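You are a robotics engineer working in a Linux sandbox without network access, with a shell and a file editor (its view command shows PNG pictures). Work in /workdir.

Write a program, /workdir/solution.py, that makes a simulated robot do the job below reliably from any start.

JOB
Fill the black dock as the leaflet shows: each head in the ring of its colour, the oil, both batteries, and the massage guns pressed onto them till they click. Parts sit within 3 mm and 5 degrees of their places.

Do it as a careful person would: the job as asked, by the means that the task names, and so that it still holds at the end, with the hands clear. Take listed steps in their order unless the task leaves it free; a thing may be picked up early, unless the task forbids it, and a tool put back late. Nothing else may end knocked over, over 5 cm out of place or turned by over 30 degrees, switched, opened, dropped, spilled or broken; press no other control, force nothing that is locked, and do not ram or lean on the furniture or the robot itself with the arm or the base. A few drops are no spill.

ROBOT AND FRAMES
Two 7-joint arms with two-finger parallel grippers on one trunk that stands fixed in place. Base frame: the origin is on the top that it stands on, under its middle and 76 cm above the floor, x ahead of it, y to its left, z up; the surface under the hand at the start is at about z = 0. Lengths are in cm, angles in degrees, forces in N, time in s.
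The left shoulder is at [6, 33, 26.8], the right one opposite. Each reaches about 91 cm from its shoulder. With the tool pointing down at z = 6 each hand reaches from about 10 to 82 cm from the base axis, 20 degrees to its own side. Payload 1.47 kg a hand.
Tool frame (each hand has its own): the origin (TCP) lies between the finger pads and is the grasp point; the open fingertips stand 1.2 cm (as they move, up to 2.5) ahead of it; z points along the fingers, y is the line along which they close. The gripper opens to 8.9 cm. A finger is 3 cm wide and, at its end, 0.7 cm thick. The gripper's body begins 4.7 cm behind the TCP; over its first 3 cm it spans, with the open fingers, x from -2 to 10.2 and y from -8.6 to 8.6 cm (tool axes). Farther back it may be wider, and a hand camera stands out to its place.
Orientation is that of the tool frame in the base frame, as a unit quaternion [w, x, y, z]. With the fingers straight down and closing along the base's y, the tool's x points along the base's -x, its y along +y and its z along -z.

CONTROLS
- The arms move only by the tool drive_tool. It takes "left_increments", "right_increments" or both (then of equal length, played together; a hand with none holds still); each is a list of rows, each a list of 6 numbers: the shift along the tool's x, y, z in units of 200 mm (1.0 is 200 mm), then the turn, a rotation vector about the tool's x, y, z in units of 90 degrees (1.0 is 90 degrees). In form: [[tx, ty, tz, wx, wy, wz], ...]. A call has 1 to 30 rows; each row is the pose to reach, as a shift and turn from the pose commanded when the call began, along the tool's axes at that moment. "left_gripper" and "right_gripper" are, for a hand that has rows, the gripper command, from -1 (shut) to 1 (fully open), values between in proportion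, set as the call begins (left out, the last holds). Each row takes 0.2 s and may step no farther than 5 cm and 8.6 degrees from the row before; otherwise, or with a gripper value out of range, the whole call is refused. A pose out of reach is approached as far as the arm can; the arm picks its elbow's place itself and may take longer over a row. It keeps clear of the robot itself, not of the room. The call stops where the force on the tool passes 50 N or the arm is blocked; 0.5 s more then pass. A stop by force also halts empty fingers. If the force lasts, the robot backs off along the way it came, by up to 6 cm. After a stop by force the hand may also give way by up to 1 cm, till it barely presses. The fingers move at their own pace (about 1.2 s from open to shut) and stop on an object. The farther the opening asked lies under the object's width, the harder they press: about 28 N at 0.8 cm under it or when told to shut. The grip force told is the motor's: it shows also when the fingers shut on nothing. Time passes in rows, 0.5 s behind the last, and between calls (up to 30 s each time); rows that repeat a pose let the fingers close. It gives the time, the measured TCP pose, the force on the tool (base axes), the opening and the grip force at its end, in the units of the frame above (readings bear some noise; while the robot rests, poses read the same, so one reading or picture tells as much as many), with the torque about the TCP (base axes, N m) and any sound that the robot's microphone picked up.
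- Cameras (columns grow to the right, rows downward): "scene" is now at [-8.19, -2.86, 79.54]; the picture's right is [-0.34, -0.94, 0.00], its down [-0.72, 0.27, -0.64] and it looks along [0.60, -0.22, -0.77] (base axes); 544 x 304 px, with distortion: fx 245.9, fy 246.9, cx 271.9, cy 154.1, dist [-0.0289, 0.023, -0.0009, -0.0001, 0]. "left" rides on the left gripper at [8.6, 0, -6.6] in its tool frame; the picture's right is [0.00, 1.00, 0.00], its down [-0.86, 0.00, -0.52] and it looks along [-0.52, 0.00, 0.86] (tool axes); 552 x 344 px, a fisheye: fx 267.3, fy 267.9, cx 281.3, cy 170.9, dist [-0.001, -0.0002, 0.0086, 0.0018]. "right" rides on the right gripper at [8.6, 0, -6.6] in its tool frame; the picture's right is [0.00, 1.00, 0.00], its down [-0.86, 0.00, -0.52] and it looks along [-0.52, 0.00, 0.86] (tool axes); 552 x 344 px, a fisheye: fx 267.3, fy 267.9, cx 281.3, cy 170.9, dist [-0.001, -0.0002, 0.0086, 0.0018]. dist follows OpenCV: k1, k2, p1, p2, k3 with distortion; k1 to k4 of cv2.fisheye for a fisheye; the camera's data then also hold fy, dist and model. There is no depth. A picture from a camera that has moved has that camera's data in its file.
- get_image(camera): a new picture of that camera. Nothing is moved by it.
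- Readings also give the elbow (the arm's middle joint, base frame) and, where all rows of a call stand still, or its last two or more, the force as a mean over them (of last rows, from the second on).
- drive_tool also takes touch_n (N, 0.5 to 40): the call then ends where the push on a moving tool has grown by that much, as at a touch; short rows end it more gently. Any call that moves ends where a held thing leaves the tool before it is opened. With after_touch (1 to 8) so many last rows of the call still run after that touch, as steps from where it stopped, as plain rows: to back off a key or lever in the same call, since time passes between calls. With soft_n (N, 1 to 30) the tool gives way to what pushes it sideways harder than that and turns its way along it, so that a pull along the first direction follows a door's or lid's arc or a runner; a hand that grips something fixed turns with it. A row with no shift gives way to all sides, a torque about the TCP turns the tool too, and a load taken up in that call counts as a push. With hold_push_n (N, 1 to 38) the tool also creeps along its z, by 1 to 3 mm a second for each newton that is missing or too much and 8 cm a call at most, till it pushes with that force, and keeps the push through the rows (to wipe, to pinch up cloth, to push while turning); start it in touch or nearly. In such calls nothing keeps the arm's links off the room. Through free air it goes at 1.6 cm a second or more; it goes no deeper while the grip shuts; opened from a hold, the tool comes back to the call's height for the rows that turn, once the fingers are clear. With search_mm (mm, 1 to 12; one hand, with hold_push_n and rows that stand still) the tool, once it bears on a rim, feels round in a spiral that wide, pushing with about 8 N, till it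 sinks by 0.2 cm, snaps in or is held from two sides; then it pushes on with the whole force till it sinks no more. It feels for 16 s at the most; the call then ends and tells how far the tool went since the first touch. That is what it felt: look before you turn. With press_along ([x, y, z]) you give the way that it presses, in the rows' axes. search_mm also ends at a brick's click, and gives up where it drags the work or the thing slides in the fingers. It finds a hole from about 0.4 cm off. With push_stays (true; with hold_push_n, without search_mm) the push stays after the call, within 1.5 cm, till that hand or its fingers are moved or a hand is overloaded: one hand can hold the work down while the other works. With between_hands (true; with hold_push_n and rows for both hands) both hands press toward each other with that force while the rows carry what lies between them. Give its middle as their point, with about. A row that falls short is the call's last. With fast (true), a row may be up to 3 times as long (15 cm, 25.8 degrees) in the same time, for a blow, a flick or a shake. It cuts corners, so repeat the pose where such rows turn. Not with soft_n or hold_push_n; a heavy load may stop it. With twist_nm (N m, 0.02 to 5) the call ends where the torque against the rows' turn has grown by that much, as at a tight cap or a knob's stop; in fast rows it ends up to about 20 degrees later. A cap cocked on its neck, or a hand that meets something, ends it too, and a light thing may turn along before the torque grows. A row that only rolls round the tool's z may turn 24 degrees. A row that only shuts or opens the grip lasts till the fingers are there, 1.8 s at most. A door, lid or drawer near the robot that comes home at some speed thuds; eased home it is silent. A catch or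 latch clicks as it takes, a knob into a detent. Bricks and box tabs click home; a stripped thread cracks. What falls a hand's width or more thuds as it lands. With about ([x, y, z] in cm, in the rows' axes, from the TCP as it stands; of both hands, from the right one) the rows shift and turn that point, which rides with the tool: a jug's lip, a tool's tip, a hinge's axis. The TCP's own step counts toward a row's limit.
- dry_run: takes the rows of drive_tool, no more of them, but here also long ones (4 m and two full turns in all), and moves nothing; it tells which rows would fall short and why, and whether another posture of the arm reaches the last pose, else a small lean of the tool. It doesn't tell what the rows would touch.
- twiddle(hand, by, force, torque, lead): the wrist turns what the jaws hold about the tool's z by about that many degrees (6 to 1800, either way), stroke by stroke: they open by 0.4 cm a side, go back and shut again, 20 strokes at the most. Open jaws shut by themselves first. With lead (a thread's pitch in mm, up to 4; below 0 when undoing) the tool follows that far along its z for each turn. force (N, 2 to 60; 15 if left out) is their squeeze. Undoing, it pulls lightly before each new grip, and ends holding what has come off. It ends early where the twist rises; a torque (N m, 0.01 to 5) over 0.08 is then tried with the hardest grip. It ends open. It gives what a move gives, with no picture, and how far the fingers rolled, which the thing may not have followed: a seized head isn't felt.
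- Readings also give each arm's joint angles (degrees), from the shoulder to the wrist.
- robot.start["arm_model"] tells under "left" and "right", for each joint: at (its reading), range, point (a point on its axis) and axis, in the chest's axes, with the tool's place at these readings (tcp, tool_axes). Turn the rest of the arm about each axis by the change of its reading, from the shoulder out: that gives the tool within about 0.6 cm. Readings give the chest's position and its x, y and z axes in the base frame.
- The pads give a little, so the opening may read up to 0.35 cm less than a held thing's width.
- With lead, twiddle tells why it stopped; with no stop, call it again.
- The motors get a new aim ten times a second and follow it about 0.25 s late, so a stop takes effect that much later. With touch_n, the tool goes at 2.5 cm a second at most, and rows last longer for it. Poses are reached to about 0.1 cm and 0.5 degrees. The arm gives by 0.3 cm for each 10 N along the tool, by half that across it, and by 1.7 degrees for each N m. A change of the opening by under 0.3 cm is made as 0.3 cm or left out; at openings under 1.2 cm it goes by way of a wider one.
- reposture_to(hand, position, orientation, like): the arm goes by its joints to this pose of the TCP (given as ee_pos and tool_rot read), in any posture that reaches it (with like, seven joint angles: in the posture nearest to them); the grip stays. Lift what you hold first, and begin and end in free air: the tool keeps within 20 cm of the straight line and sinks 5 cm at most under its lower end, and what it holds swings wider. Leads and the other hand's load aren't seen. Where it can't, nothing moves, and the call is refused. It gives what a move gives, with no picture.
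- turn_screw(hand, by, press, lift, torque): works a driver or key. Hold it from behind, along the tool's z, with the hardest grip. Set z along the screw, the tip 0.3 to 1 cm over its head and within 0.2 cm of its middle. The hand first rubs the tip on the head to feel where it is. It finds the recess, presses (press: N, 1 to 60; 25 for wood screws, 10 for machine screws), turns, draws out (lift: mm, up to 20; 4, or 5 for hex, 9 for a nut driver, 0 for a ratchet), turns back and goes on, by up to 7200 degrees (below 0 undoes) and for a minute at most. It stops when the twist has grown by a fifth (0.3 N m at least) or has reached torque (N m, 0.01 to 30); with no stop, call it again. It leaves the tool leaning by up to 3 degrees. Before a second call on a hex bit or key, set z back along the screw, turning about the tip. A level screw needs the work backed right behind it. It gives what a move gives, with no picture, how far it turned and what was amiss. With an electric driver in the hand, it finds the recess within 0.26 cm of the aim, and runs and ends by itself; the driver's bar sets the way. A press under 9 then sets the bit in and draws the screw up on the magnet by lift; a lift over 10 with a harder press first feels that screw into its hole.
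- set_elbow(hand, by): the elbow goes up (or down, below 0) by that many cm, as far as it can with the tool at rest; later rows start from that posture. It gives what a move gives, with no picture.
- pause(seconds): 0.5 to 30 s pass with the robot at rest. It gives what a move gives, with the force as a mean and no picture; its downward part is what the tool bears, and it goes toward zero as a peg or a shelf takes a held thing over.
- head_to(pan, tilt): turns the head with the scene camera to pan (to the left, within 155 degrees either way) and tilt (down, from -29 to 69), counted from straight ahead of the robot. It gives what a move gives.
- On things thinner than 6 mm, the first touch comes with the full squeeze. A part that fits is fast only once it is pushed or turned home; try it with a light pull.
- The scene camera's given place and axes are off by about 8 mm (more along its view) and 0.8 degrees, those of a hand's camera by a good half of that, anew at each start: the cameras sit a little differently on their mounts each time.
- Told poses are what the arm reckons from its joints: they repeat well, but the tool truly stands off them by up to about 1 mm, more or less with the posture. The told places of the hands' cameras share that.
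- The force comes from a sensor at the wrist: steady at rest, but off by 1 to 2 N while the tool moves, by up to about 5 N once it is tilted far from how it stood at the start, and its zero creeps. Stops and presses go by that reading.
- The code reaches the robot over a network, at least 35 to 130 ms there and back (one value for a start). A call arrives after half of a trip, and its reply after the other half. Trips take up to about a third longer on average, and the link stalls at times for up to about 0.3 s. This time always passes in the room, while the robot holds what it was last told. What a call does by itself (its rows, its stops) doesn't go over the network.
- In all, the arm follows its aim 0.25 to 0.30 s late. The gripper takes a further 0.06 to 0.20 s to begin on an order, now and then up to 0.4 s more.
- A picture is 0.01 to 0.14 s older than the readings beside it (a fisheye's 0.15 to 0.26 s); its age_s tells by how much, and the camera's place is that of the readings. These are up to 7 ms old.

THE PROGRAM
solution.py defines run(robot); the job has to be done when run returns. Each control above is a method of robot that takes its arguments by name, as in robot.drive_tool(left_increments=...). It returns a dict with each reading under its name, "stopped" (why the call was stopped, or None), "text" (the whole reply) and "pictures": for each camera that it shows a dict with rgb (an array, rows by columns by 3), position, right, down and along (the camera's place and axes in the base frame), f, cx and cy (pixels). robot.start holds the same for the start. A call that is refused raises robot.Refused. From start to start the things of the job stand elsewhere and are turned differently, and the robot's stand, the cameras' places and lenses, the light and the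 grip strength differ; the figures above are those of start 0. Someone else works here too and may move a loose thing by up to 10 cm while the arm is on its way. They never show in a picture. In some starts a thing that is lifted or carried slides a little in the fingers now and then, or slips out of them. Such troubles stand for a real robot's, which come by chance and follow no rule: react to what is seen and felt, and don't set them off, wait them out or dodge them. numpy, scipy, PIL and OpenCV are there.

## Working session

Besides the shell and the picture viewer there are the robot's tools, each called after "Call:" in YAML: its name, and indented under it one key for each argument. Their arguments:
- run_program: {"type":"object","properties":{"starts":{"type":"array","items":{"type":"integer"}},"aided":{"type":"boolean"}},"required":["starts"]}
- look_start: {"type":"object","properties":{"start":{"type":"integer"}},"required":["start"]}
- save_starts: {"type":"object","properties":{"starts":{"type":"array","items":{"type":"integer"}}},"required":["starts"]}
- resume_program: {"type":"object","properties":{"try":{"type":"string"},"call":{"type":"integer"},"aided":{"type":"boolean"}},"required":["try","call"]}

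Start 0 reads:
time: 0.0
left_ee_pos: [50.97, 0.11, 32.71]
left_tool_rot: [0.0, -0.001, 1.0, 0.0]
left_wrist_force: [0.0, 0.0, 0.0]
left_wrist_torque: [0.0, 0.0, 0.0]
left_width: 8.88
left_finger_force: 0.0
left_joint angles: [22.8, 16.8, 16.6, 80.1, -4.7, 83.8, -140.7]
left_elbow: [17.71, 26.51, 53.4]
right_ee_pos: [37.05, -44.94, 35.5]
right_tool_rot: [0.0, 0.001, 1.0, 0.001]
right_wrist_force: [0.0, 0.0, 0.0]
right_wrist_torque: [0.0, 0.0, 0.0]
right_width: 8.88
right_finger_force: 0.1
right_joint angles: [-53.0, -31.0, 23.1, 122.0, 11.8, 87.1, 146.5]
right_elbow: [1.01, -23.0, 54.41]
chest position: [0.02, -0.0, 26.79]
chest axes: [[1.0, 0.0, 0.0], [0.0, 1.0, 0.0], [0.0, 0.0, 1.0]]
head pan, tilt: [-20.1, 50.5]
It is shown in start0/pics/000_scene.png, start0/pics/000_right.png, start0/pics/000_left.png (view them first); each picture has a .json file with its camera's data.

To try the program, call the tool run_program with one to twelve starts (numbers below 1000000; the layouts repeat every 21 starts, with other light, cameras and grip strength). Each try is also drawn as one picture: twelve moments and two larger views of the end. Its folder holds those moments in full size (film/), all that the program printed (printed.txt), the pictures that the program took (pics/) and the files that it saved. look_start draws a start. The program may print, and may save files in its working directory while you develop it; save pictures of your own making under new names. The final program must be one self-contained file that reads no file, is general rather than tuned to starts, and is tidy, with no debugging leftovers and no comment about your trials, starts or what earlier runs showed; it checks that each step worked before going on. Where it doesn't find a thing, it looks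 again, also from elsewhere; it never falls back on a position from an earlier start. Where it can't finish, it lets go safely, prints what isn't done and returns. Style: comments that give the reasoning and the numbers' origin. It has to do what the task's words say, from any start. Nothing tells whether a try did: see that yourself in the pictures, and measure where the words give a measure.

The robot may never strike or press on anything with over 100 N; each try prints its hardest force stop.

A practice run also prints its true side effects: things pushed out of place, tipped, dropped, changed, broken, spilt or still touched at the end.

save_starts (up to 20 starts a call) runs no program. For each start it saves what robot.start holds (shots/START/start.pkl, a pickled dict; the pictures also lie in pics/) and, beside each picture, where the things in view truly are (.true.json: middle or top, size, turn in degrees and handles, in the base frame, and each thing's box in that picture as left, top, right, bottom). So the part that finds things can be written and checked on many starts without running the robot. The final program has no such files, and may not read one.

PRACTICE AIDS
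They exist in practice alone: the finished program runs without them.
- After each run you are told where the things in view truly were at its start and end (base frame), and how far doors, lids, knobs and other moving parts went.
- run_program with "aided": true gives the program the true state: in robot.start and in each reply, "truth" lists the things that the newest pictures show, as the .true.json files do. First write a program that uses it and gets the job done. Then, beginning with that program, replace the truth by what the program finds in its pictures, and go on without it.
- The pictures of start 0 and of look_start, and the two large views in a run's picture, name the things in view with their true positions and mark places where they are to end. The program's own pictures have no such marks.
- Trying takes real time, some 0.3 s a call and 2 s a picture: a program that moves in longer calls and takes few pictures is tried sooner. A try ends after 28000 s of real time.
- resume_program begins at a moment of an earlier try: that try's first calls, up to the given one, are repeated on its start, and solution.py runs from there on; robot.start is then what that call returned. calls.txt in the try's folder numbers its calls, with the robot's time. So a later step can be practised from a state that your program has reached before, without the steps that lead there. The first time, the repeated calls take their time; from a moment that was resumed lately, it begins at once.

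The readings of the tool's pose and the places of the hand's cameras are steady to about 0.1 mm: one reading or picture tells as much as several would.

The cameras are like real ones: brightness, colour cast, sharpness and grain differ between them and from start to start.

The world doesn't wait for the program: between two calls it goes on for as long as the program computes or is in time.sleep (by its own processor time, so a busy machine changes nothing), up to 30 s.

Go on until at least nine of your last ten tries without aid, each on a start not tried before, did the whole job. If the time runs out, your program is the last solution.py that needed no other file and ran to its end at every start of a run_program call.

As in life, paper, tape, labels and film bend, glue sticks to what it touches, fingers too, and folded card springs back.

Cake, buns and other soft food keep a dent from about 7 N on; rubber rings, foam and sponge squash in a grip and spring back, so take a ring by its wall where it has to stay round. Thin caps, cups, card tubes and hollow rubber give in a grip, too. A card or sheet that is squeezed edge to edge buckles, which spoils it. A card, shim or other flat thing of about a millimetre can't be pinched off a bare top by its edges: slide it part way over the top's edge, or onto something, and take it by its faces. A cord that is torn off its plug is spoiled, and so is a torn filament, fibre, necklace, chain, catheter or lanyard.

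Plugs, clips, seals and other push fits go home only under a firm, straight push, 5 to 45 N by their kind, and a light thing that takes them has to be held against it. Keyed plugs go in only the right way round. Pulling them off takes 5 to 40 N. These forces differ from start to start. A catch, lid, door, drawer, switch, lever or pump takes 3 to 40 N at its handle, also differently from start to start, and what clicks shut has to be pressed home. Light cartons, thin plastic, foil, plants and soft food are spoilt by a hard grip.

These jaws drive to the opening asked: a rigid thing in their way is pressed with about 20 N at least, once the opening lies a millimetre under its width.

```bash
cd /workdir; ls -laR . | head -50; cat start0/pics/*.json; nproc; free -g; python3 -c "import sys,cv2,scipy,numpy;print(sys.version,cv2.__version__,scipy.__version__,numpy.__version__)"
```

```text
.:
total 16
drwxr-xr-x  4 agent agent 4096 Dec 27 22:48 .
drwxr-xr-x 22 root  root  4096 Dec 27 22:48 ..
drwxr-xr-x  2 agent agent 4096 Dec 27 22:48 pics
drwxr-xr-x  3 agent agent 4096 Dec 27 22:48 start0

./pics:
total 8
drwxr-xr-x 2 agent agent 4096 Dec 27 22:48 .
drwxr-xr-x 4 agent agent 4096 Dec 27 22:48 ..

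./start0:
total 12
drwxr-xr-x 3 agent agent 4096 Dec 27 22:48 .
drwxr-xr-x 4 agent agent 4096 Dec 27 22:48 ..
drwxr-xr-x 2 agent agent 4096 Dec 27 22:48 pics

./start0/pics:
total 796
drwxr-xr-x 2 agent agent   4096 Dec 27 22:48 .
drwxr-xr-x 3 agent agent   4096 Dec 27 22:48 ..
-rw-r--r-- 1 agent agent    267 Jan  1  1970 000_left.json
-rw-r--r-- 1 agent agent 251636 Jan  1  1970 000_left.png
-rw-r--r-- 1 agent agent    267 Jan  1  1970 000_right.json
-rw-r--r-- 1 agent agent 271426 Jan  1  1970 000_right.png
-rw-r--r-- 1 agent agent    275 Jan  1  1970 000_scene.json
-rw-r--r-- 1 agent agent 264442 Jan  1  1970 000_scene.png
{"position": [42.36, 0.16, 39.39], "right": [-0.0021, 1.0, 0.0001], "down": [0.8559, 0.0017, 0.5171], "along": [0.5171, 0.0012, -0.8559], "f": 267.3, "cx": 281.3, "cy": 170.9, "fy": 267.9, "dist": [-0.001, -0.0002, 0.0086, 0.0018], "model": "fisheye", "age_s": 0.233}{"position": [28.43, -44.98, 42.05], "right": [0.0002, 1.0, 0.0032], "down": [0.856, -0.0018, 0.5171], "along": [0.5171, 0.0026, -0.856], "f": 267.3, "cx": 281.3, "cy": 170.9, "fy": 267.9, "dist": [-0.001, -0.0002, 0.0086, 0.0018], "model": "fisheye", "age_s": 0.219}{"position": [-8.19, -2.86, 79.54], "right": [-0.3441, -0.9389, 0.0], "down": [-0.7244, 0.2655, -0.6363], "along": [0.5974, -0.2189, -0.7715], "f": 245.9, "cx": 271.9, "cy": 154.1, "fy": 246.9, "dist": [-0.0289, 0.023, -0.0009, -0.0001, 0], "model": "radial", "age_s": 0.022}2
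               total        used        free      shared  buff/cache   available
Mem:               3           0           3           0           0           3
Swap:              0           0           0
3.13.15 (main, Aug  5 2026, 12:25:43) [GCC 15.3.0] 4.12.0 1.16.1 2.3.5
```

View /workdir/start0/pics/000_scene.png

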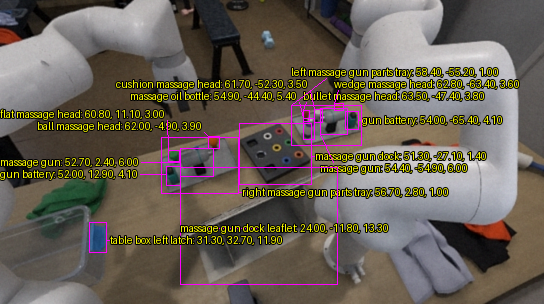

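View /workdir/start0/pics/000_right.png

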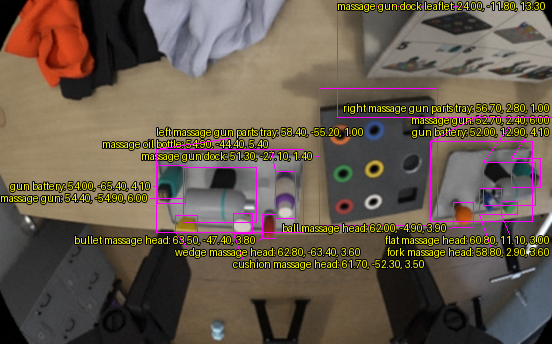

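View /workdir/start0/pics/000_left.png

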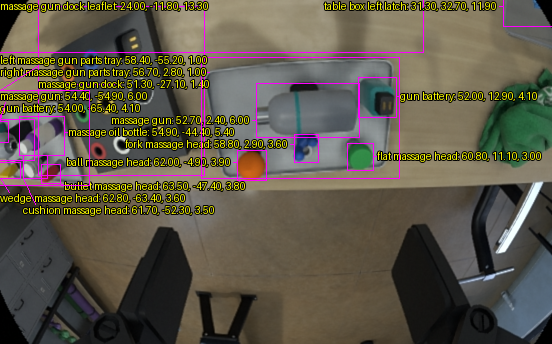

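Call:
save_starts:
  starts: [0,1,2,3,4,5,6,7,8,9,10]

```text
shots/0: start.pkl, pics/000_scene.true.json, pics/000_right.true.json, pics/000_left.true.json
shots/1: start.pkl, pics/000_scene.true.json, pics/000_right.true.json, pics/000_left.true.json
shots/2: start.pkl, pics/000_scene.true.json, pics/000_right.true.json, pics/000_left.true.json
shots/3: start.pkl, pics/000_scene.true.json, pics/000_right.true.json, pics/000_left.true.json
shots/4: start.pkl, pics/000_scene.true.json, pics/000_right.true.json, pics/000_left.true.json
shots/5: start.pkl, pics/000_scene.true.json, pics/000_right.true.json, pics/000_left.true.json
shots/6: start.pkl, pics/000_scene.true.json, pics/000_right.true.json, pics/000_left.true.json
shots/7: start.pkl, pics/000_scene.true.json, pics/000_right.true.json, pics/000_left.true.json
shots/8: start.pkl, pics/000_scene.true.json, pics/000_right.true.json, pics/000_left.true.json
shots/9: start.pkl, pics/000_scene.true.json, pics/000_right.true.json, pics/000_left.true.json
shots/10: start.pkl, pics/000_scene.true.json, pics/000_right.true.json, pics/000_left.true.json
```

Call:
look_start:
  start: 1

```text
time: 0.0
left_ee_pos: [46.27, -0.68, 34.75]
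left_tool_rot: [0.0, 0.0, 1.0, 0.0]
left_wrist_force: [0.0, 0.0, 0.0]
left_wrist_torque: [0.0, 0.0, 0.0]
left_width: 8.88
left_finger_force: 0.0
left_joint angles: [31.0, 9.8, 10.1, 85.6, -1.7, 84.8, -138.9]
left_elbow: [14.21, 26.99, 54.8]
right_ee_pos: [48.4, -45.35, 32.84]
right_tool_rot: [0.0, 0.0, 1.0, 0.0]
right_wrist_force: [0.0, 0.0, 0.0]
right_wrist_torque: [0.0, 0.0, 0.0]
right_width: 8.88
right_finger_force: 0.1
right_joint angles: [-59.9, -9.8, 39.9, 108.4, 6.4, 79.2, 158.4]
right_elbow: [8.39, -30.4, 56.4]
chest position: [0.02, -0.0, 26.79]
chest axes: [[1.0, 0.0, 0.0], [0.0, 1.0, 0.0], [0.0, 0.0, 1.0]]
head pan, tilt: [-9.2, 50.9]
pictures: runs/002_start1/pics/000_scene.png, runs/002_start1/pics/000_right.png, runs/002_start1/pics/000_left.png
```

```bash
cd /workdir; ls shots/0/pics; python3 -c "
import json,pickle
for c in ['scene','right']:
    d=json.load(open(f'shots/0/pics/000_{c}.true.json'))
    print(type(d))
    for t in (d if isinstance(d,list) else d.items()): print(t)
s=pickle.load(open('shots/0/start.pkl','rb'))
for k,v in s.items():
    if k=='pictures':
        for c,p in v.items(): print(c,{a:(b.shape if a=='rgb' else b) for a,b in p.items()})
    else: print(k,repr(v))
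"
```

```text
000_left.json
000_left.png
000_left.true.json
000_right.json
000_right.png
000_right.true.json
000_scene.json
000_scene.png
000_scene.true.json
<class 'dict'>
('time_s', 0.0)
('things', [{'name': 'massage gun dock', 'centre': [51.3, -27.1, 1.4], 'size': [23.6, 20.0, 2.8], 'yaw': 10.0, 'tilt': 0, 'foot_top_z': [0.0, 2.9], 'box': [239, 123, 311, 184]}, {'name': 'ball massage head', 'centre': [62.0, -4.9, 3.9], 'size': [4.2, 4.2, 6.9], 'yaw': 94.0, 'tilt': 0, 'foot_top_z': [0.4, 7.3], 'box': [208, 136, 219, 148]}, {'name': 'flat massage head', 'centre': [60.8, 11.1, 3.0], 'size': [3.8, 3.8, 5.2], 'yaw': 94.0, 'tilt': 0, 'foot_top_z': [0.4, 5.6], 'box': [168, 150, 179, 161]}, {'name': 'bullet massage head', 'centre': [63.5, -47.4, 3.8], 'size': [2.4, 2.4, 6.8], 'yaw': 87.0, 'tilt': 0, 'foot_top_z': [0.4, 7.2], 'box': [303, 110, 309, 121]}, {'name': 'fork massage head', 'centre': [58.8, 2.9, 3.6], 'size': [4.5, 2.2, 6.5], 'yaw': 142.0, 'tilt': 0, 'foot_top_z': [0.4, 6.9]}, {'name': 'wedge massage head', 'centre': [62.8, -63.4, 3.6], 'size': [4.2, 2.2, 6.4], 'yaw': 87.0, 'tilt': 0, 'foot_top_z': [0.4, 6.8], 'box': [334, 103, 343, 110]}, {'name': 'cushion massage head', 'centre': [61.7, -52.3, 3.5], 'size': [3.5, 3.5, 6.2], 'yaw': 107.0, 'tilt': 0, 'foot_top_z': [0.4, 6.6], 'box': [314, 109, 322, 122]}, {'name': 'massage oil bottle', 'centre': [54.9, -44.4, 5.4], 'size': [3.4, 3.3, 10.0], 'yaw': 87.0, 'tilt': 0, 'foot_top_z': [0.4, 10.4], 'box': [303, 118, 314, 139]}, {'name': 'gun battery', 'centre': [54.0, -65.4, 4.1], 'size': [3.4, 4.0, 7.3], 'yaw': 87.0, 'tilt': 0, 'foot_top_z': [0.4, 7.7], 'box': [345, 111, 358, 129]}, {'name': 'gun battery', 'centre': [52.0, 12.9, 4.1], 'size': [3.4, 4.0, 7.3], 'yaw': 94.0, 'tilt': 0, 'foot_top_z': [0.4, 7.7], 'box': [166,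 166, 180, 185]}, {'name': 'massage gun', 'centre': [54.4, -54.9, 6.0], 'size': [5.0, 11.4, 11.1], 'yaw': 177.0, 'tilt': 0, 'foot_top_z': [0.4, 11.5], 'box': [320, 108, 347, 134]}, {'name': 'massage gun', 'centre': [52.7, 2.4, 6.0], 'size': [5.0, 11.4, 11.1], 'yaw': 4.0, 'tilt': 0, 'foot_top_z': [0.4, 11.5], 'box': [180, 148, 213, 176]}, {'name': 'right massage gun parts tray', 'centre': [56.7, 2.8, 1.0], 'size': [27.5, 18.0, 2.0], 'yaw': 94.0, 'tilt': 0, 'foot_top_z': [0.0, 2.0], 'box': [161, 137, 238, 193]}, {'name': 'massage gun dock leaflet', 'centre': [24.0, -11.8, 13.3], 'size': [42.0, 19.3, 26.5], 'yaw': 96.0, 'tilt': 0, 'foot_top_z': [0.0, 26.5], 'box': [180, 167, 337, 284]}, {'name': 'left massage gun parts tray', 'centre': [58.4, -55.2, 1.0], 'size': [27.5, 18.0, 2.0], 'yaw': 87.0, 'tilt': 0, 'foot_top_z': [0.0, 2.0], 'box': [291, 105, 361, 145]}, {'name': 'table box left latch', 'centre': [31.3, 32.7, 11.9], 'handles': [[31.3, 32.8, 11.1]], 'moves': 'turns', 'axis': [1.0, 0.02, 0.0], 'pivot': [31.3, 33.4, 13.8], 'now': 148.0, 'shut_open': [0.0, 150.0], 'box': [89, 222, 106, 252]}])
<class 'dict'>
('time_s', 0.0)
('things', [{'name': 'massage gun dock', 'centre': [51.3, -27.1, 1.4], 'size': [23.6, 20.0, 2.8], 'yaw': 10.0, 'tilt': 0, 'foot_top_z': [0.0, 2.9], 'box': [319, 88, 437, 225]}, {'name': 'ball massage head', 'centre': [62.0, -4.9, 3.9], 'size': [4.2, 4.2, 6.9], 'yaw': 94.0, 'tilt': 0, 'foot_top_z': [0.4, 7.3], 'box': [453, 202, 473, 227]}, {'name': 'flat massage head', 'centre': [60.8, 11.1, 3.0], 'size': [3.8, 3.8, 5.2], 'yaw': 94.0, 'tilt': 0, 'foot_top_z': [0.4, 5.6], 'box': [501, 201, 517, 214]}, {'name': 'bullet massage head', 'centre': [63.5, -47.4, 3.8], 'size': [2.4, 2.4, 6.8], 'yaw': 87.0, 'tilt': 0, 'foot_top_z': [0.4, 7.2], 'box': [262, 214,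 275, 238]}, {'name': 'fork massage head', 'centre': [58.8, 2.9, 3.6], 'size': [4.5, 2.2, 6.5], 'yaw': 142.0, 'tilt': 0, 'foot_top_z': [0.4, 6.9], 'box': [479, 188, 501, 214]}, {'name': 'wedge massage head', 'centre': [62.8, -63.4, 3.6], 'size': [4.2, 2.2, 6.4], 'yaw': 87.0, 'tilt': 0, 'foot_top_z': [0.4, 6.8], 'box': [175, 215, 197, 232]}, {'name': 'cushion massage head', 'centre': [61.7, -52.3, 3.5], 'size': [3.5, 3.5, 6.2], 'yaw': 107.0, 'tilt': 0, 'foot_top_z': [0.4, 6.6], 'box': [233, 213, 252, 233]}, {'name': 'massage oil bottle', 'centre': [54.9, -44.4, 5.4], 'size': [3.4, 3.3, 10.0], 'yaw': 87.0, 'tilt': 0, 'foot_top_z': [0.4, 10.4], 'box': [275, 171, 295, 218]}, {'name': 'gun battery', 'centre': [54.0, -65.4, 4.1], 'size': [3.4, 4.0, 7.3], 'yaw': 87.0, 'tilt': 0, 'foot_top_z': [0.4, 7.7], 'box': [157, 165, 185, 203]}, {'name': 'gun battery', 'centre': [52.0, 12.9, 4.1], 'size': [3.4, 4.0, 7.3], 'yaw': 94.0, 'tilt': 0, 'foot_top_z': [0.4, 7.7], 'box': [511, 158, 540, 187]}, {'name': 'massage gun', 'centre': [54.4, -54.9, 6.0], 'size': [5.0, 11.4, 11.1], 'yaw': 177.0, 'tilt': 0, 'foot_top_z': [0.4, 11.5], 'box': [183, 167, 256, 222]}, {'name': 'massage gun', 'centre': [52.7, 2.4, 6.0], 'size': [5.0, 11.4, 11.1], 'yaw': 4.0, 'tilt': 0, 'foot_top_z': [0.4, 11.5], 'box': [483, 162, 535, 205]}, {'name': 'right massage gun parts tray', 'centre': [56.7, 2.8, 1.0], 'size': [27.5, 18.0, 2.0], 'yaw': 94.0, 'tilt': 0, 'foot_top_z': [0.0, 2.0], 'box': [430, 141, 532, 221]}, {'name': 'massage gun dock leaflet', 'centre': [24.0, -11.8, 13.3], 'size': [42.0, 19.3, 26.5], 'yaw': 96.0, 'tilt': 0, 'foot_top_z': [0.0, 26.5], 'box': [337, -105, 588, 117]}, {'name': 'left massage gun parts tray', 'centre': [58.4, -55.2, 1.0], 'size': [27.5, 18.0, 2.0], 'yaw': 87.0, 'tilt': 0, 'foot_top_z':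 [0.0, 2.0], 'box': [156, 149, 303, 232]}, {'name': 'table box left latch', 'centre': [31.3, 32.7, 11.9], 'handles': [[31.3, 32.8, 11.1]], 'moves': 'turns', 'axis': [1.0, 0.02, 0.0], 'pivot': [31.3, 33.4, 13.8], 'now': 148.0, 'shut_open': [0.0, 150.0]}])
stopped None
text 'time: 0.0\nleft_ee_pos: [50.97, 0.11, 32.71]\nleft_tool_rot: [0.0, -0.001, 1.0, 0.0]\nleft_wrist_force: [0.0, 0.0, 0.0]\nleft_wrist_torque: [0.0, 0.0, 0.0]\nleft_width: 8.88\nleft_finger_force: 0.0\nleft_joint angles: [22.8, 16.8, 16.6, 80.1, -4.7, 83.8, -140.7]\nleft_elbow: [17.71, 26.51, 53.4]\nright_ee_pos: [37.05, -44.94, 35.5]\nright_tool_rot: [0.0, 0.001, 1.0, 0.001]\nright_wrist_force: [0.0, 0.0, 0.0]\nright_wrist_torque: [0.0, 0.0, 0.0]\nright_width: 8.88\nright_finger_force: 0.1\nright_joint angles: [-53.0, -31.0, 23.1, 122.0, 11.8, 87.1, 146.5]\nright_elbow: [1.01, -23.0, 54.41]\nchest position: [0.02, -0.0, 26.79]\nchest axes: [[1.0, 0.0, 0.0], [0.0, 1.0, 0.0], [0.0, 0.0, 1.0]]\nhead pan, tilt: [-20.1, 50.5]'
time 0.0
left_ee_pos [50.97, 0.11, 32.71]
left_tool_rot [0.0, -0.001, 1.0, 0.0]
left_wrist_force [0.0, 0.0, 0.0]
left_wrist_torque [0.0, 0.0, 0.0]
left_width 8.88
left_finger_force 0.0
left_joint angles [22.8, 16.8, 16.6, 80.1, -4.7, 83.8, -140.7]
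left_elbow [17.71, 26.51, 53.4]
right_ee_pos [37.05, -44.94, 35.5]
right_tool_rot [0.0, 0.001, 1.0, 0.001]
right_wrist_force [0.0, 0.0, 0.0]
right_wrist_torque [0.0, 0.0, 0.0]
right_width 8.88
right_finger_force 0.1
right_joint angles [-53.0, -31.0, 23.1, 122.0, 11.8, 87.1, 146.5]
right_elbow [1.01, -23.0, 54.41]
chest position [0.02, -0.0, 26.79]
chest axes [[1.0, 0.0, 0.0], [0.0, 1.0, 0.0], [0.0, 0.0, 1.0]]
head pan, tilt [-20.1, 50.5]
scene {'position': array([-8.19, -2.86, 79.54]), 'right': array([-0.3441, -0.9389,  0.    ]), 'down': array([-0.7244,  0.2655, -0.6363]), 'along': array([ 0.5974, -0.2189, -0.7715]), 'f': 245.9, 'cx': 271.9, 'cy': 154.1, 'fy': 246.9, 'dist': array([-0.0289,  0.023 , -0.0009, -0.0001,  0.    ]), 'model': 'radial', 'age_s': 0.022, 'rgb': (304, 544, 3)}
right {'position': array([ 28.43, -44.98,  42.05]), 'right': array([2.0e-04, 1.0e+00, 3.2e-03]), 'down': array([ 0.856 , -0.0018,  0.5171]), 'along': array([ 0.5171,  0.0026, -0.856 ]), 'f': 267.3, 'cx': 281.3, 'cy': 170.9, 'fy': 267.9, 'dist': array([-0.001 , -0.0002,  0.0086,  0.0018]), 'model': 'fisheye', 'age_s': 0.219, 'rgb': (344, 552, 3)}
left {'position': array([42.36,  0.16, 39.39]), 'right': array([-2.1e-03,  1.0e+00,  1.0e-04]), 'down': array([0.8559, 0.0017, 0.5171]), 'along': array([ 0.5171,  0.0012, -0.8559]), 'f': 267.3, 'cx': 281.3, 'cy': 170.9, 'fy': 267.9, 'dist': array([-0.001 , -0.0002,  0.0086,  0.0018]), 'model': 'fisheye', 'age_s': 0.233, 'rgb': (344, 552, 3)}
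arm_model {'left': {'at': [22.79, 16.78, 16.56, 80.06, -4.71, 83.85, -140.74], 'range': [[-175.0, 175.0], [-116.0, 118.0], [-175.0, 175.0], [-3.0, 181.0], [-175.0, 175.0], [-95.0, 178.0], [-175.0, 175.0]], 'point': [[6.0, 33.0, 0.0], [6.0, 33.0, 0.0], [13.8, 29.72, 28.06], [17.66, 26.48, 26.6], [45.1, 4.93, 30.6], [45.1, 4.93, 30.6], [50.98, 0.12, 20.9]], 'axis': [[0.0, 0.0, -1.0], [0.3874, 0.9219, 0.0], [-0.2662, 0.1118, -0.9574], [0.6229, 0.778, -0.0823], [-0.7705, 0.6283, 0.1074], [0.6319, 0.775, -0.0007], [0.0006, 0.0005, 1.0]], 'slides': [False, False, False, False, False, False, False], 'tcp': [50.98, 0.12, 5.92], 'tool_axes': [[-1.0, -0.0012, 0.0006], [-0.0012, 1.0, -0.0005], [-0.0006, -0.0005, -1.0]]}, 'right': {'at': [-52.96, -31.01, 23.05, 121.99, 11.75, 87.15, 146.52], 'range': [[-175.0, 175.0], [-116.0, 118.0], [-175.0, 175.0], [-3.0, 181.0], [-175.0, 175.0], [-95.0, 178.0], [-175.0, 175.0]], 'point': [[6.0, -33.0, 0.0], [6.0, -33.0, 0.0], [-3.09, -20.95, 25.12], [1.04, -23.02, 27.6], [30.75, -40.83, 33.41], [30.75, -40.83, 33.41], [37.07, -45.0, 23.69]], 'axis': [[0.0, 0.0, 1.0], [0.7983, 0.6023, 0.0], [-0.3103, 0.4112, 0.8571], [0.5324, 0.8221, -0.2017], [0.8324, -0.5518, -0.0519], [0.5526, 0.8335, 0.0017], [-0.0009, 0.0026, -1.0]], 'slides': [False, False, False, False, False, False, False], 'tcp': [37.06, -44.96, 8.71], 'tool_axes': [[-1.0, 0.0011, 0.0009], [0.0011, 1.0, 0.0026], [-0.0009, 0.0026, -1.0]]}}
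```

```bash
cd /workdir; mkdir -p tools v; cat > tools/mont.py <<'E'
import sys,cv2,numpy as np
# mont.py out scale cols files...
out=sys.argv[1]; s=float(sys.argv[2]); cols=int(sys.argv[3]); ims=[]
for f in sys.argv[4:]:
    crop=None
    if ':' in f:
        f,c=f.split(':'); crop=list(map(int,c.split(',')))
    im=cv2.imread(f)
    if crop: im=im[crop[1]:crop[3],crop[0]:crop[2]]
    im=cv2.resize(im,None,fx=s,fy=s,interpolation=cv2.INTER_CUBIC if s>1 else cv2.INTER_AREA)
    ims.append(im)
h=max(i.shape[0] for i in ims); w=max(i.shape[1] for i in ims)
rows=(len(ims)+cols-1)//cols
M=np.zeros((rows*h,cols*w,3),np.uint8)
for k,i in enumerate(ims): M[k//cols*h:k//cols*h+i.shape[0],k%cols*w:k%cols*w+i.shape[1]]=i
cv2.imwrite(out,M)
E
python3 tools/mont.py v/a.png 1 3 shots/{0,1,2,3}/pics/000_{scene,right,left}.png
python3 -c "
import json
for s in range(11):
    seen={}
    for c in ['scene','right','left']:
        for t in json.load(open(f'shots/{s}/pics/000_{c}.true.json'))['things']:
            seen[(t['name'],tuple(t['centre']))]=t
    print('---',s)
    for k in sorted(seen):
        t=seen[k]
        print('  ',t['name'].replace('massage ',''),t['centre'],t.get('size') if s<3 or 'dock' in t['name'] else '',t.get('yaw'),t.get('tilt') or '')
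" | head -120
```

```text
--- 0
   ball head [62.0, -4.9, 3.9] [4.2, 4.2, 6.9] 94.0 
   bullet head [63.5, -47.4, 3.8] [2.4, 2.4, 6.8] 87.0 
   cushion head [61.7, -52.3, 3.5] [3.5, 3.5, 6.2] 107.0 
   flat head [60.8, 11.1, 3.0] [3.8, 3.8, 5.2] 94.0 
   fork head [58.8, 2.9, 3.6] [4.5, 2.2, 6.5] 142.0 
   gun battery [52.0, 12.9, 4.1] [3.4, 4.0, 7.3] 94.0 
   gun battery [54.0, -65.4, 4.1] [3.4, 4.0, 7.3] 87.0 
   left gun parts tray [58.4, -55.2, 1.0] [27.5, 18.0, 2.0] 87.0 
   gun [52.7, 2.4, 6.0] [5.0, 11.4, 11.1] 4.0 
   gun [54.4, -54.9, 6.0] [5.0, 11.4, 11.1] 177.0 
   gun dock [51.3, -27.1, 1.4] [23.6, 20.0, 2.8] 10.0 
   gun dock leaflet [24.0, -11.8, 13.3] [42.0, 19.3, 26.5] 96.0 
   oil bottle [54.9, -44.4, 5.4] [3.4, 3.3, 10.0] 87.0 
   right gun parts tray [56.7, 2.8, 1.0] [27.5, 18.0, 2.0] 94.0 
   table box left latch [31.3, 32.7, 11.9] None None 
   wedge head [62.8, -63.4, 3.6] [4.2, 2.2, 6.4] 87.0 
--- 1
   ball head [64.7, 2.2, 3.9] [4.2, 4.2, 6.9] 95.0 
   bullet head [66.3, -43.0, 3.8] [2.4, 2.4, 6.8] 92.0 
   cushion head [66.3, -53.6, 3.5] [3.5, 3.5, 6.2] 92.0 
   flat head [63.2, 18.1, 3.0] [3.8, 3.8, 5.2] 95.0 
   fork head [64.0, 10.2, 3.6] [4.5, 2.2, 6.5] 95.0 
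   gun battery [54.4, 19.7, 4.1] [3.4, 4.0, 7.3] 95.0 
   gun battery [58.3, -61.7, 4.1] [3.4, 4.0, 7.3] 92.0 
   left gun parts tray [61.9, -51.1, 1.0] [27.5, 18.0, 2.0] 92.0 
   gun [53.1, 3.7, 6.0] [5.0, 11.4, 11.1] -100.0 
   gun [57.9, -51.2, 6.0] [5.0, 11.4, 11.1] -178.0 
   gun dock [53.4, -21.0, 1.4] [23.6, 20.0, 2.8] 81.0 
   gun dock leaflet [26.5, -14.6, 13.3] [42.0, 19.3, 26.5] 96.0 
   oil bottle [57.5, -40.7, 5.4] [3.4, 3.3, 10.0] 92.0 
   right gun parts tray [59.3, 9.7, 1.0] [27.5, 18.0, 2.0] 95.0 
   wedge head [66.9, -59.0, 3.6] [4.2, 2.2, 6.4] 92.0 
--- 2
   ball head [64.7, 0.2, 3.9] [4.2, 4.2, 6.9] 92.0 
   bullet head [67.7, -44.6, 3.8] [2.4, 2.4, 6.8] 81.0 
   cushion head [64.7, -51.5, 3.5] [3.5, 3.5, 6.2] 58.0 
   flat head [64.2, 16.2, 3.0] [3.8, 3.8, 5.2] 92.0 
   fork head [64.5, 8.2, 3.6] [4.5, 2.2, 6.5] 92.0 
   gun battery [55.4, 18.3, 4.1] [3.4, 4.0, 7.3] 92.0 
   gun battery [56.1, -61.3, 4.1] [3.4, 4.0, 7.3] 81.0 
   left gun parts tray [61.8, -51.7, 1.0] [27.5, 18.0, 2.0] 81.0 
   gun [56.8, 2.7, 3.0] [5.0, 11.4, 11.1] 4.0 91
   gun [57.8, -51.0, 6.0] [5.0, 11.4, 11.1] 171.0 
   gun dock [59.1, -20.3, 1.4] [23.6, 20.0, 2.8] 86.0 
   gun dock leaflet [25.2, -14.5, 13.3] [42.0, 19.3, 26.5] 88.0 
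   oil bottle [59.5, -40.6, 5.4] [3.4, 3.3, 10.0] 81.0 
   right gun parts tray [59.8, 8.0, 1.0] [27.5, 18.0, 2.0] 92.0 
   table box left latch [36.3, 37.7, 11.9] None None 
   wedge head [65.1, -60.4, 3.6] [4.2, 2.2, 6.4] 81.0 
--- 3
   ball head [66.1, -1.6, 3.9]  92.0 
   bullet head [66.1, -42.4, 3.8]  95.0 
   cushion head [66.8, -50.4, 3.5]  95.0 
   flat head [65.6, 14.4, 3.0]  92.0 
   fork head [64.0, 4.9, 3.6]  -152.0 
   gun battery [56.9, 16.6, 4.1]  92.0 
   gun battery [59.1, -61.6, 4.1]  95.0 
   left gun parts tray [62.2, -50.8, 1.0]  95.0 
   gun [57.2, 6.1, 6.0]  2.0 
   gun [58.2, -51.1, 6.0]  -175.0 
   gun dock [62.0, -22.1, 1.4] [23.6, 20.0, 2.8] 91.0 
   gun dock leaflet [29.1, -7.4, 13.3] [42.0, 19.3, 26.5] 84.0 
   oil bottle [57.2, -40.6, 5.4]  95.0 
   right gun parts tray [61.2, 6.3, 1.0]  92.0 
   table box left latch [36.3, 37.7, 11.9]  None 
   wedge head [67.6, -58.4, 3.6]  95.0 
--- 4
   ball head [66.7, -0.3, 3.9]  90.0 
   bullet head [66.2, -39.4, 3.8]  92.0 
   cushion head [65.9, -50.0, 3.5]  -166.0 
   flat head [66.7, 15.7, 3.0]  90.0 
   fork head [63.9, 9.4, 3.6]  112.0 
   gun battery [58.0, 18.1, 4.1]  90.0 
   gun battery [58.2, -58.1, 4.1]  92.0 
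   gun [57.8, -47.6, 6.0]  -178.0 
   gun [58.0, 7.6, 6.0]  0.0 
   gun dock [55.4, -18.3, 1.4] [23.6, 20.0, 2.8] -1.0 
   gun dock leaflet [24.0, -12.0, 13.3] [42.0, 19.3, 26.5] 93.0 
   oil bottle [57.4, -37.1, 5.4]  92.0 
   right gun parts tray [62.0, 7.7, 1.0]  90.0 
   shorts [16.1, -70.9, 1.0]  None 
   sports vest [18.0, -80.7, 3.7]  None 
   wedge head [66.8, -55.4, 3.6]  92.0 
--- 5
   ball head [68.1, -4.4, 3.9]  93.0 
   bullet head [65.0, -47.2, 3.8]  98.0 
   cushion head [66.0, -55.1, 3.5]  98.0 
   flat head [67.2, 11.6, 3.0]  93.0 
   fork head [65.9, 1.8, 3.6]  -100.0 
   gun battery [58.3, 13.5, 4.1]  93.0 
   gun battery [58.8, -66.6, 4.1]  98.0 
   left gun parts tray [61.4, -55.7, 1.0]  98.0 
   gun [57.2, -0.9, 6.0]  85.0 
   gun [57.4, -56.1, 6.0]  -172.0 
   gun dock [59.1, -26.5, 1.4] [23.6, 20.0, 2.8] 85.0 
   gun dock leaflet [31.3, -15.3, 13.3] [42.0, 19.3, 26.5] 77.0 
   oil bottle [56.0, -45.7, 5.4]  98.0 
   right gun parts tray [62.9, 3.3, 1.0]  93.0 
   table box left latch [36.3, 32.7, 11.9]  None 
   wedge head [67.1, -63.0, 3.6]  98.0 
--- 6
   ball head [65.6, 1.8, 3.9]  98.0 
   bullet head [66.7, -41.4, 3.8]  89.0 
   cushion head [66.6, -49.4, 3.5]  89.0 
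   flat head [63.5, 17.6, 3.0]  98.0 
   fork head [64.5, 9.7, 3.6]  98.0 
   gun battery [54.5, 18.8, 4.1]  98.0 
   gun battery [57.7, -59.6, 4.1]  89.0 
   left gun parts tray [61.9, -49.3, 1.0]  89.0 
   gun [55.7, 4.1, 3.0]  -30.0 92
   gun [57.9, -49.2, 6.0]  179.0 
   gun dock [56.2, -20.6, 1.4] [23.6, 20.0, 2.8] 90.0 
   gun dock leaflet [26.5, -12.0, 13.3] [42.0, 19.3, 26.5] 85.0 
   oil bottle [58.0, -38.7, 5.4]  89.0 
   right gun parts tray [59.9, 9.0, 1.0]  98.0 
   tee shirt [16.4, -51.0, 2.2]  None 
   wedge head [66.5, -57.4, 3.6]  89.0 
--- 7
   ball head [66.7, -0.3, 3.9]  90.0 
```

View /workdir/v/a.png

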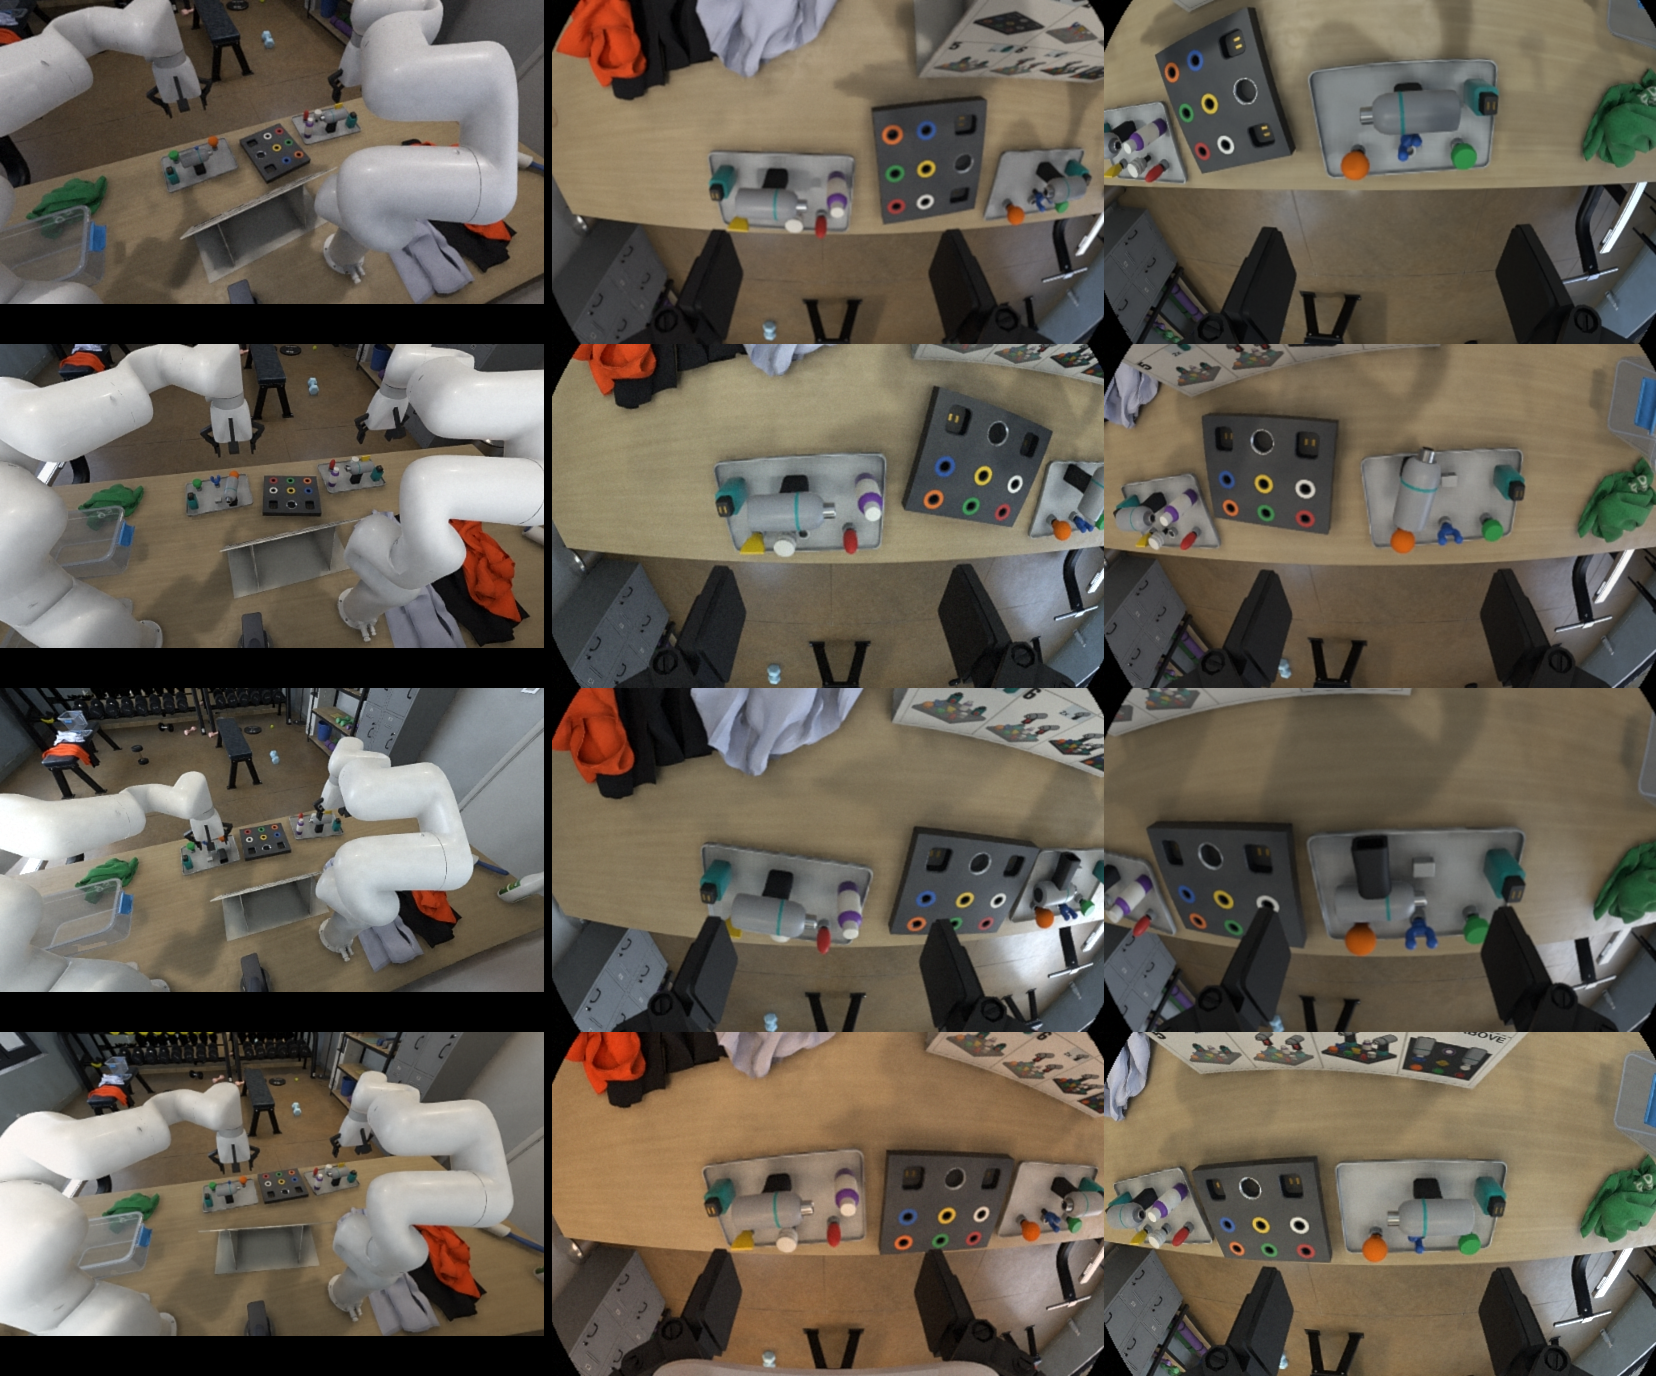

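Call:
save_starts:
  starts: [11,12,13,14,15,16,17,18,19,20]

```text
shots/11: start.pkl, pics/000_scene.true.json, pics/000_right.true.json, pics/000_left.true.json
shots/12: start.pkl, pics/000_scene.true.json, pics/000_right.true.json, pics/000_left.true.json
shots/13: start.pkl, pics/000_scene.true.json, pics/000_right.true.json, pics/000_left.true.json
shots/14: start.pkl, pics/000_scene.true.json, pics/000_right.true.json, pics/000_left.true.json
shots/15: start.pkl, pics/000_scene.true.json, pics/000_right.true.json, pics/000_left.true.json
shots/16: start.pkl, pics/000_scene.true.json, pics/000_right.true.json, pics/000_left.true.json
shots/17: start.pkl, pics/000_scene.true.json, pics/000_right.true.json, pics/000_left.true.json
shots/18: start.pkl, pics/000_scene.true.json, pics/000_right.true.json, pics/000_left.true.json
shots/19: start.pkl, pics/000_scene.true.json, pics/000_right.true.json, pics/000_left.true.json
shots/20: start.pkl, pics/000_scene.true.json, pics/000_right.true.json, pics/000_left.true.json
```

```bash
cd /workdir; cat > tools/lay.py <<'E'
import json,pickle,sys,numpy as np
def things(s):
    seen={}
    for c in ['scene','right','left']:
        for t in json.load(open(f'shots/{s}/pics/000_{c}.true.json'))['things']:
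            seen[(t['name'],tuple(t['centre']))]=t
    return [seen[k] for k in sorted(seen)]
if __name__=='__main__':
  for s in range(21):
    T=things(s); st=pickle.load(open(f'shots/{s}/start.pkl','rb'))
    def f(t): return '%s(%.0f,%.0f%s|%d%s)'%(t['name'].replace('massage ','').replace(' head','').replace('gun parts ','').replace('gun dock leaflet','leaf').replace('gun battery','bat').replace(' bottle','').replace('gun dock','dock').replace('left ','').replace('right ',''),t['centre'][0],t['centre'][1],',z%.1f'%t['centre'][2] if t.get('tilt') else '',t['yaw'],' T%d'%t['tilt'] if t.get('tilt') else '')
    print(s,'L',st['left_ee_pos'],'R',st['right_ee_pos'],'\n   ',' '.join(f(t) for t in T if 'massage' in t['name'] or 'gun' in t['name']))
E
python3 tools/lay.py
```

```text
0 L [50.97, 0.11, 32.71] R [37.05, -44.94, 35.5] 
    ball(62,-5|94) bullet(64,-47|87) cushion(62,-52|107) flat(61,11|94) fork(59,3|142) bat(52,13|94) bat(54,-65|87) tray(58,-55|87) gun(53,2|4) gun(54,-55|177) dock(51,-27|10) leaf(24,-12|96) oil(55,-44|87) tray(57,3|94) wedge(63,-63|87)
1 L [46.27, -0.68, 34.75] R [48.4, -45.35, 32.84] 
    ball(65,2|95) bullet(66,-43|92) cushion(66,-54|92) flat(63,18|95) fork(64,10|95) bat(54,20|95) bat(58,-62|92) tray(62,-51|92) gun(53,4|-100) gun(58,-51|-178) dock(53,-21|81) leaf(26,-15|96) oil(58,-41|92) tray(59,10|95) wedge(67,-59|92)
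2 L [46.14, 3.45, 22.64] R [41.82, -43.17, 28.17] 
    ball(65,0|92) bullet(68,-45|81) cushion(65,-52|58) flat(64,16|92) fork(64,8|92) bat(55,18|92) bat(56,-61|81) tray(62,-52|81) gun(57,3,z3.0|4 T91) gun(58,-51|171) dock(59,-20|86) leaf(25,-14|88) oil(60,-41|81) tray(60,8|92) wedge(65,-60|81)
3 L [46.32, 0.06, 32.09] R [47.1, -43.08, 32.47] 
    ball(66,-2|92) bullet(66,-42|95) cushion(67,-50|95) flat(66,14|92) fork(64,5|-152) bat(57,17|92) bat(59,-62|95) tray(62,-51|95) gun(57,6|2) gun(58,-51|-175) dock(62,-22|91) leaf(29,-7|84) oil(57,-41|95) tray(61,6|92) wedge(68,-58|95)
4 L [48.91, 2.47, 27.63] R [24.31, -68.55, 33.42] 
    ball(67,-0|90) bullet(66,-39|92) cushion(66,-50|-166) flat(67,16|90) fork(64,9|112) bat(58,18|90) bat(58,-58|92) gun(58,-48|-178) gun(58,8|0) dock(55,-18|-1) leaf(24,-12|93) oil(57,-37|92) tray(62,8|90) wedge(67,-55|92)
5 L [38.94, -4.68, 28.04] R [43.03, -41.04, 28.36] 
    ball(68,-4|93) bullet(65,-47|98) cushion(66,-55|98) flat(67,12|93) fork(66,2|-100) bat(58,14|93) bat(59,-67|98) tray(61,-56|98) gun(57,-1|85) gun(57,-56|-172) dock(59,-26|85) leaf(31,-15|77) oil(56,-46|98) tray(63,3|93) wedge(67,-63|98)
6 L [46.27, -0.8, 34.16] R [39.42, -41.56, 28.18] 
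    ball(66,2|98) bullet(67,-41|89) cushion(67,-49|89) flat(64,18|98) fork(64,10|98) bat(54,19|98) bat(58,-60|89) tray(62,-49|89) gun(56,4,z3.0|-30 T92) gun(58,-49|179) dock(56,-21|90) leaf(26,-12|85) oil(58,-39|89) tray(60,9|98) wedge(66,-57|89)
7 L [43.0, 48.42, 22.61] R [37.41, -35.25, 34.02] 
    ball(67,-0|90) bullet(66,-42|98) cushion(67,-50|98) flat(67,16|90) fork(67,10|9) bat(58,18|90) bat(60,-61|98) gun(58,8|0) gun(58,-51|-172) dock(56,-19|90) oil(57,-41|98) wedge(68,-58|98)
8 L [46.25, 2.34, 29.91] R [43.53, -43.3, 25.38] 
    ball(67,-1|94) bullet(66,-44|93) cushion(66,-49|117) flat(66,15|94) fork(66,7|94) bat(57,17|94) bat(59,-63|93) tray(62,-52|93) gun(58,6|4) gun(58,-52|-177) dock(55,-22|12) leaf(24,-9|90) oil(58,-42|93) tray(62,6|94) wedge(67,-60|93)
9 L [46.25, 3.04, 35.46] R [24.25, -68.64, 29.31] 
    ball(67,-0|90) bullet(67,-42|90) cushion(67,-50|90) flat(67,16|90) fork(64,6|-129) bat(58,-60|90) bat(58,18|90) gun(58,-50|180) gun(58,8|0) dock(60,-20|-5) leaf(28,-9|81) oil(58,-39|90) wedge(67,-58|90)
10 L [54.93, 3.29, 26.41] R [47.5, -43.0, 26.7] 
    ball(68,2|97) bullet(68,-46|84) cushion(67,-54|84) flat(66,17|97) fork(67,10|97) bat(57,-63|84) bat(57,19|97) tray(62,-53|84) gun(58,-53|174) gun(58,8|7) dock(54,-18|-3) leaf(25,-16|98) oil(59,-42|84) tray(62,9|97) wedge(66,-62|84)
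11 L [46.18, 3.07, 34.53] R [46.25, -46.64, 26.51] 
    ball(66,-1|92) bullet(67,-44|88) cushion(66,-49|13) flat(66,14|92) fork(66,7|92) bat(57,17|92) bat(58,-62|88) tray(62,-52|88) gun(57,6|2) gun(58,-52|178) dock(57,-20|178) leaf(23,-14|88) oil(58,-41|88) tray(61,6|92) wedge(66,-60|88)
12 L [46.23, 0.87, 34.05] R [44.21, -45.51, 29.36] 
    ball(66,-5|88) bullet(67,-47|95) cushion(65,-52|107) flat(66,11|88) fork(66,3|88) bat(57,14|88) bat(60,-66|95) tray(63,-55|95) gun(57,4|-2) gun(59,-56|-175) dock(61,-26|83) leaf(27,-12|86) oil(58,-45|95) tray(61,3|88) wedge(68,-63|95)
13 L [38.82, -5.26, 32.49] R [38.86, -50.94, 28.62] 
    ball(61,-5|85) bullet(61,-49|91) cushion(59,-58|-35) flat(62,11|85) fork(62,3|85) bat(53,-67|91) bat(54,14|85) tray(57,-57|91) gun(52,-1,z3.0|-26 T92) gun(53,-57|-179) dock(56,-26|86) leaf(25,-16|83) oil(53,-46|91) tray(57,3|85) wedge(62,-65|91)
14 L [46.28, 0.54, 33.74] R [43.38, -40.15, 32.44] 
    ball(64,-1|90) bullet(67,-42|90) cushion(66,-47|-123) flat(64,15|90) fork(64,7|90) bat(56,17|90) bat(58,-60|90) tray(62,-50|90) gun(58,-50|180) gun(58,1,z2.6|61 T85) dock(57,-21|86) leaf(23,-8|96) oil(58,-39|90) tray(60,7|90) wedge(67,-58|90)
15 L [54.11, 5.75, 27.49] R [23.93, -68.73, 31.13] 
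    ball(66,1|86) bullet(66,-42|93) cushion(65,-48|176) flat(66,17|86) fork(64,10|141) bat(58,-61|93) bat(58,20|86) gun(57,9|-4) gun(57,-50|-177) dock(55,-20|93) oil(57,-40|93) tray(61,9|86) wedge(67,-58|93)
16 L [38.91, 4.61, 32.41] R [45.85, -47.41, 26.05] 
    ball(65,2|87) bullet(66,-44|93) cushion(65,-50|-81) flat(66,18|87) fork(66,10|87) bat(57,21|87) bat(58,-63|93) tray(61,-53|93) gun(57,6,z3.0|-20 T92) gun(57,-53|-177) dock(62,-20|95) leaf(26,-7|88) oil(57,-42|93) wedge(66,-60|93)
17 L [51.88, 2.0, 29.42] R [38.01, -51.19, 35.58] 
    ball(67,-4|91) bullet(66,-50|88) cushion(66,-58|88) flat(66,12|91) fork(67,4|91) bat(57,-68|88) bat(58,14|91) gun(57,-57|178) gun(58,3|1) dock(59,-26|95) leaf(28,-16|96) oil(58,-47|88) tray(62,4|91) wedge(66,-66|88)
18 L [39.09, 2.81, 32.4] R [45.8, -44.87, 26.83] 
    ball(66,-1|92) bullet(66,-41|83) cushion(64,-51|-27) flat(66,15|92) fork(66,7|92) bat(55,-58|83) bat(57,17|92) tray(61,-49|83) gun(55,-44|-96) gun(57,7|2) dock(58,-20|-5) leaf(26,-15|100) oil(58,-38|83) tray(61,7|92) wedge(64,-57|83)
19 L [46.11, -4.07, 22.58] R [21.61, -69.85, 34.01] 
    ball(66,-6|88) bullet(66,-46|93) cushion(67,-54|93) flat(66,10|88) fork(64,1|-166) bat(58,13|88) bat(59,-64|93) gun(57,2|-2) gun(58,-54|-177) dock(58,-26|89) leaf(23,-18|88) oil(58,-44|93) tray(61,2|88) wedge(67,-62|93)
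20 L [46.23, -1.71, 30.96] R [29.42, -78.96, 33.15] 
    ball(67,1|90) bullet(67,-42|89) cushion(67,-50|89) flat(67,17|90) fork(67,9|90) bat(58,-60|89) bat(58,19|90) gun(58,9|0) gun(58,-50|179) dock(60,-21|-81) leaf(23,-9|85) oil(58,-39|89) tray(62,9|90) wedge(67,-58|89)
```

```bash
cd /workdir; python3 tools/mont.py v/a.png 2 2 runs/002_start1/pics/000_{scene,right,left}.png; ls runs/002_start1/* ; python3 tools/mont.py v/b.png 1 3 shots/{4,5,6,7,8,9,10,11,12,13,14,15}/pics/000_left.png
```

```text
000_left.json
000_left.png
000_right.json
000_right.png
000_scene.json
000_scene.png
```

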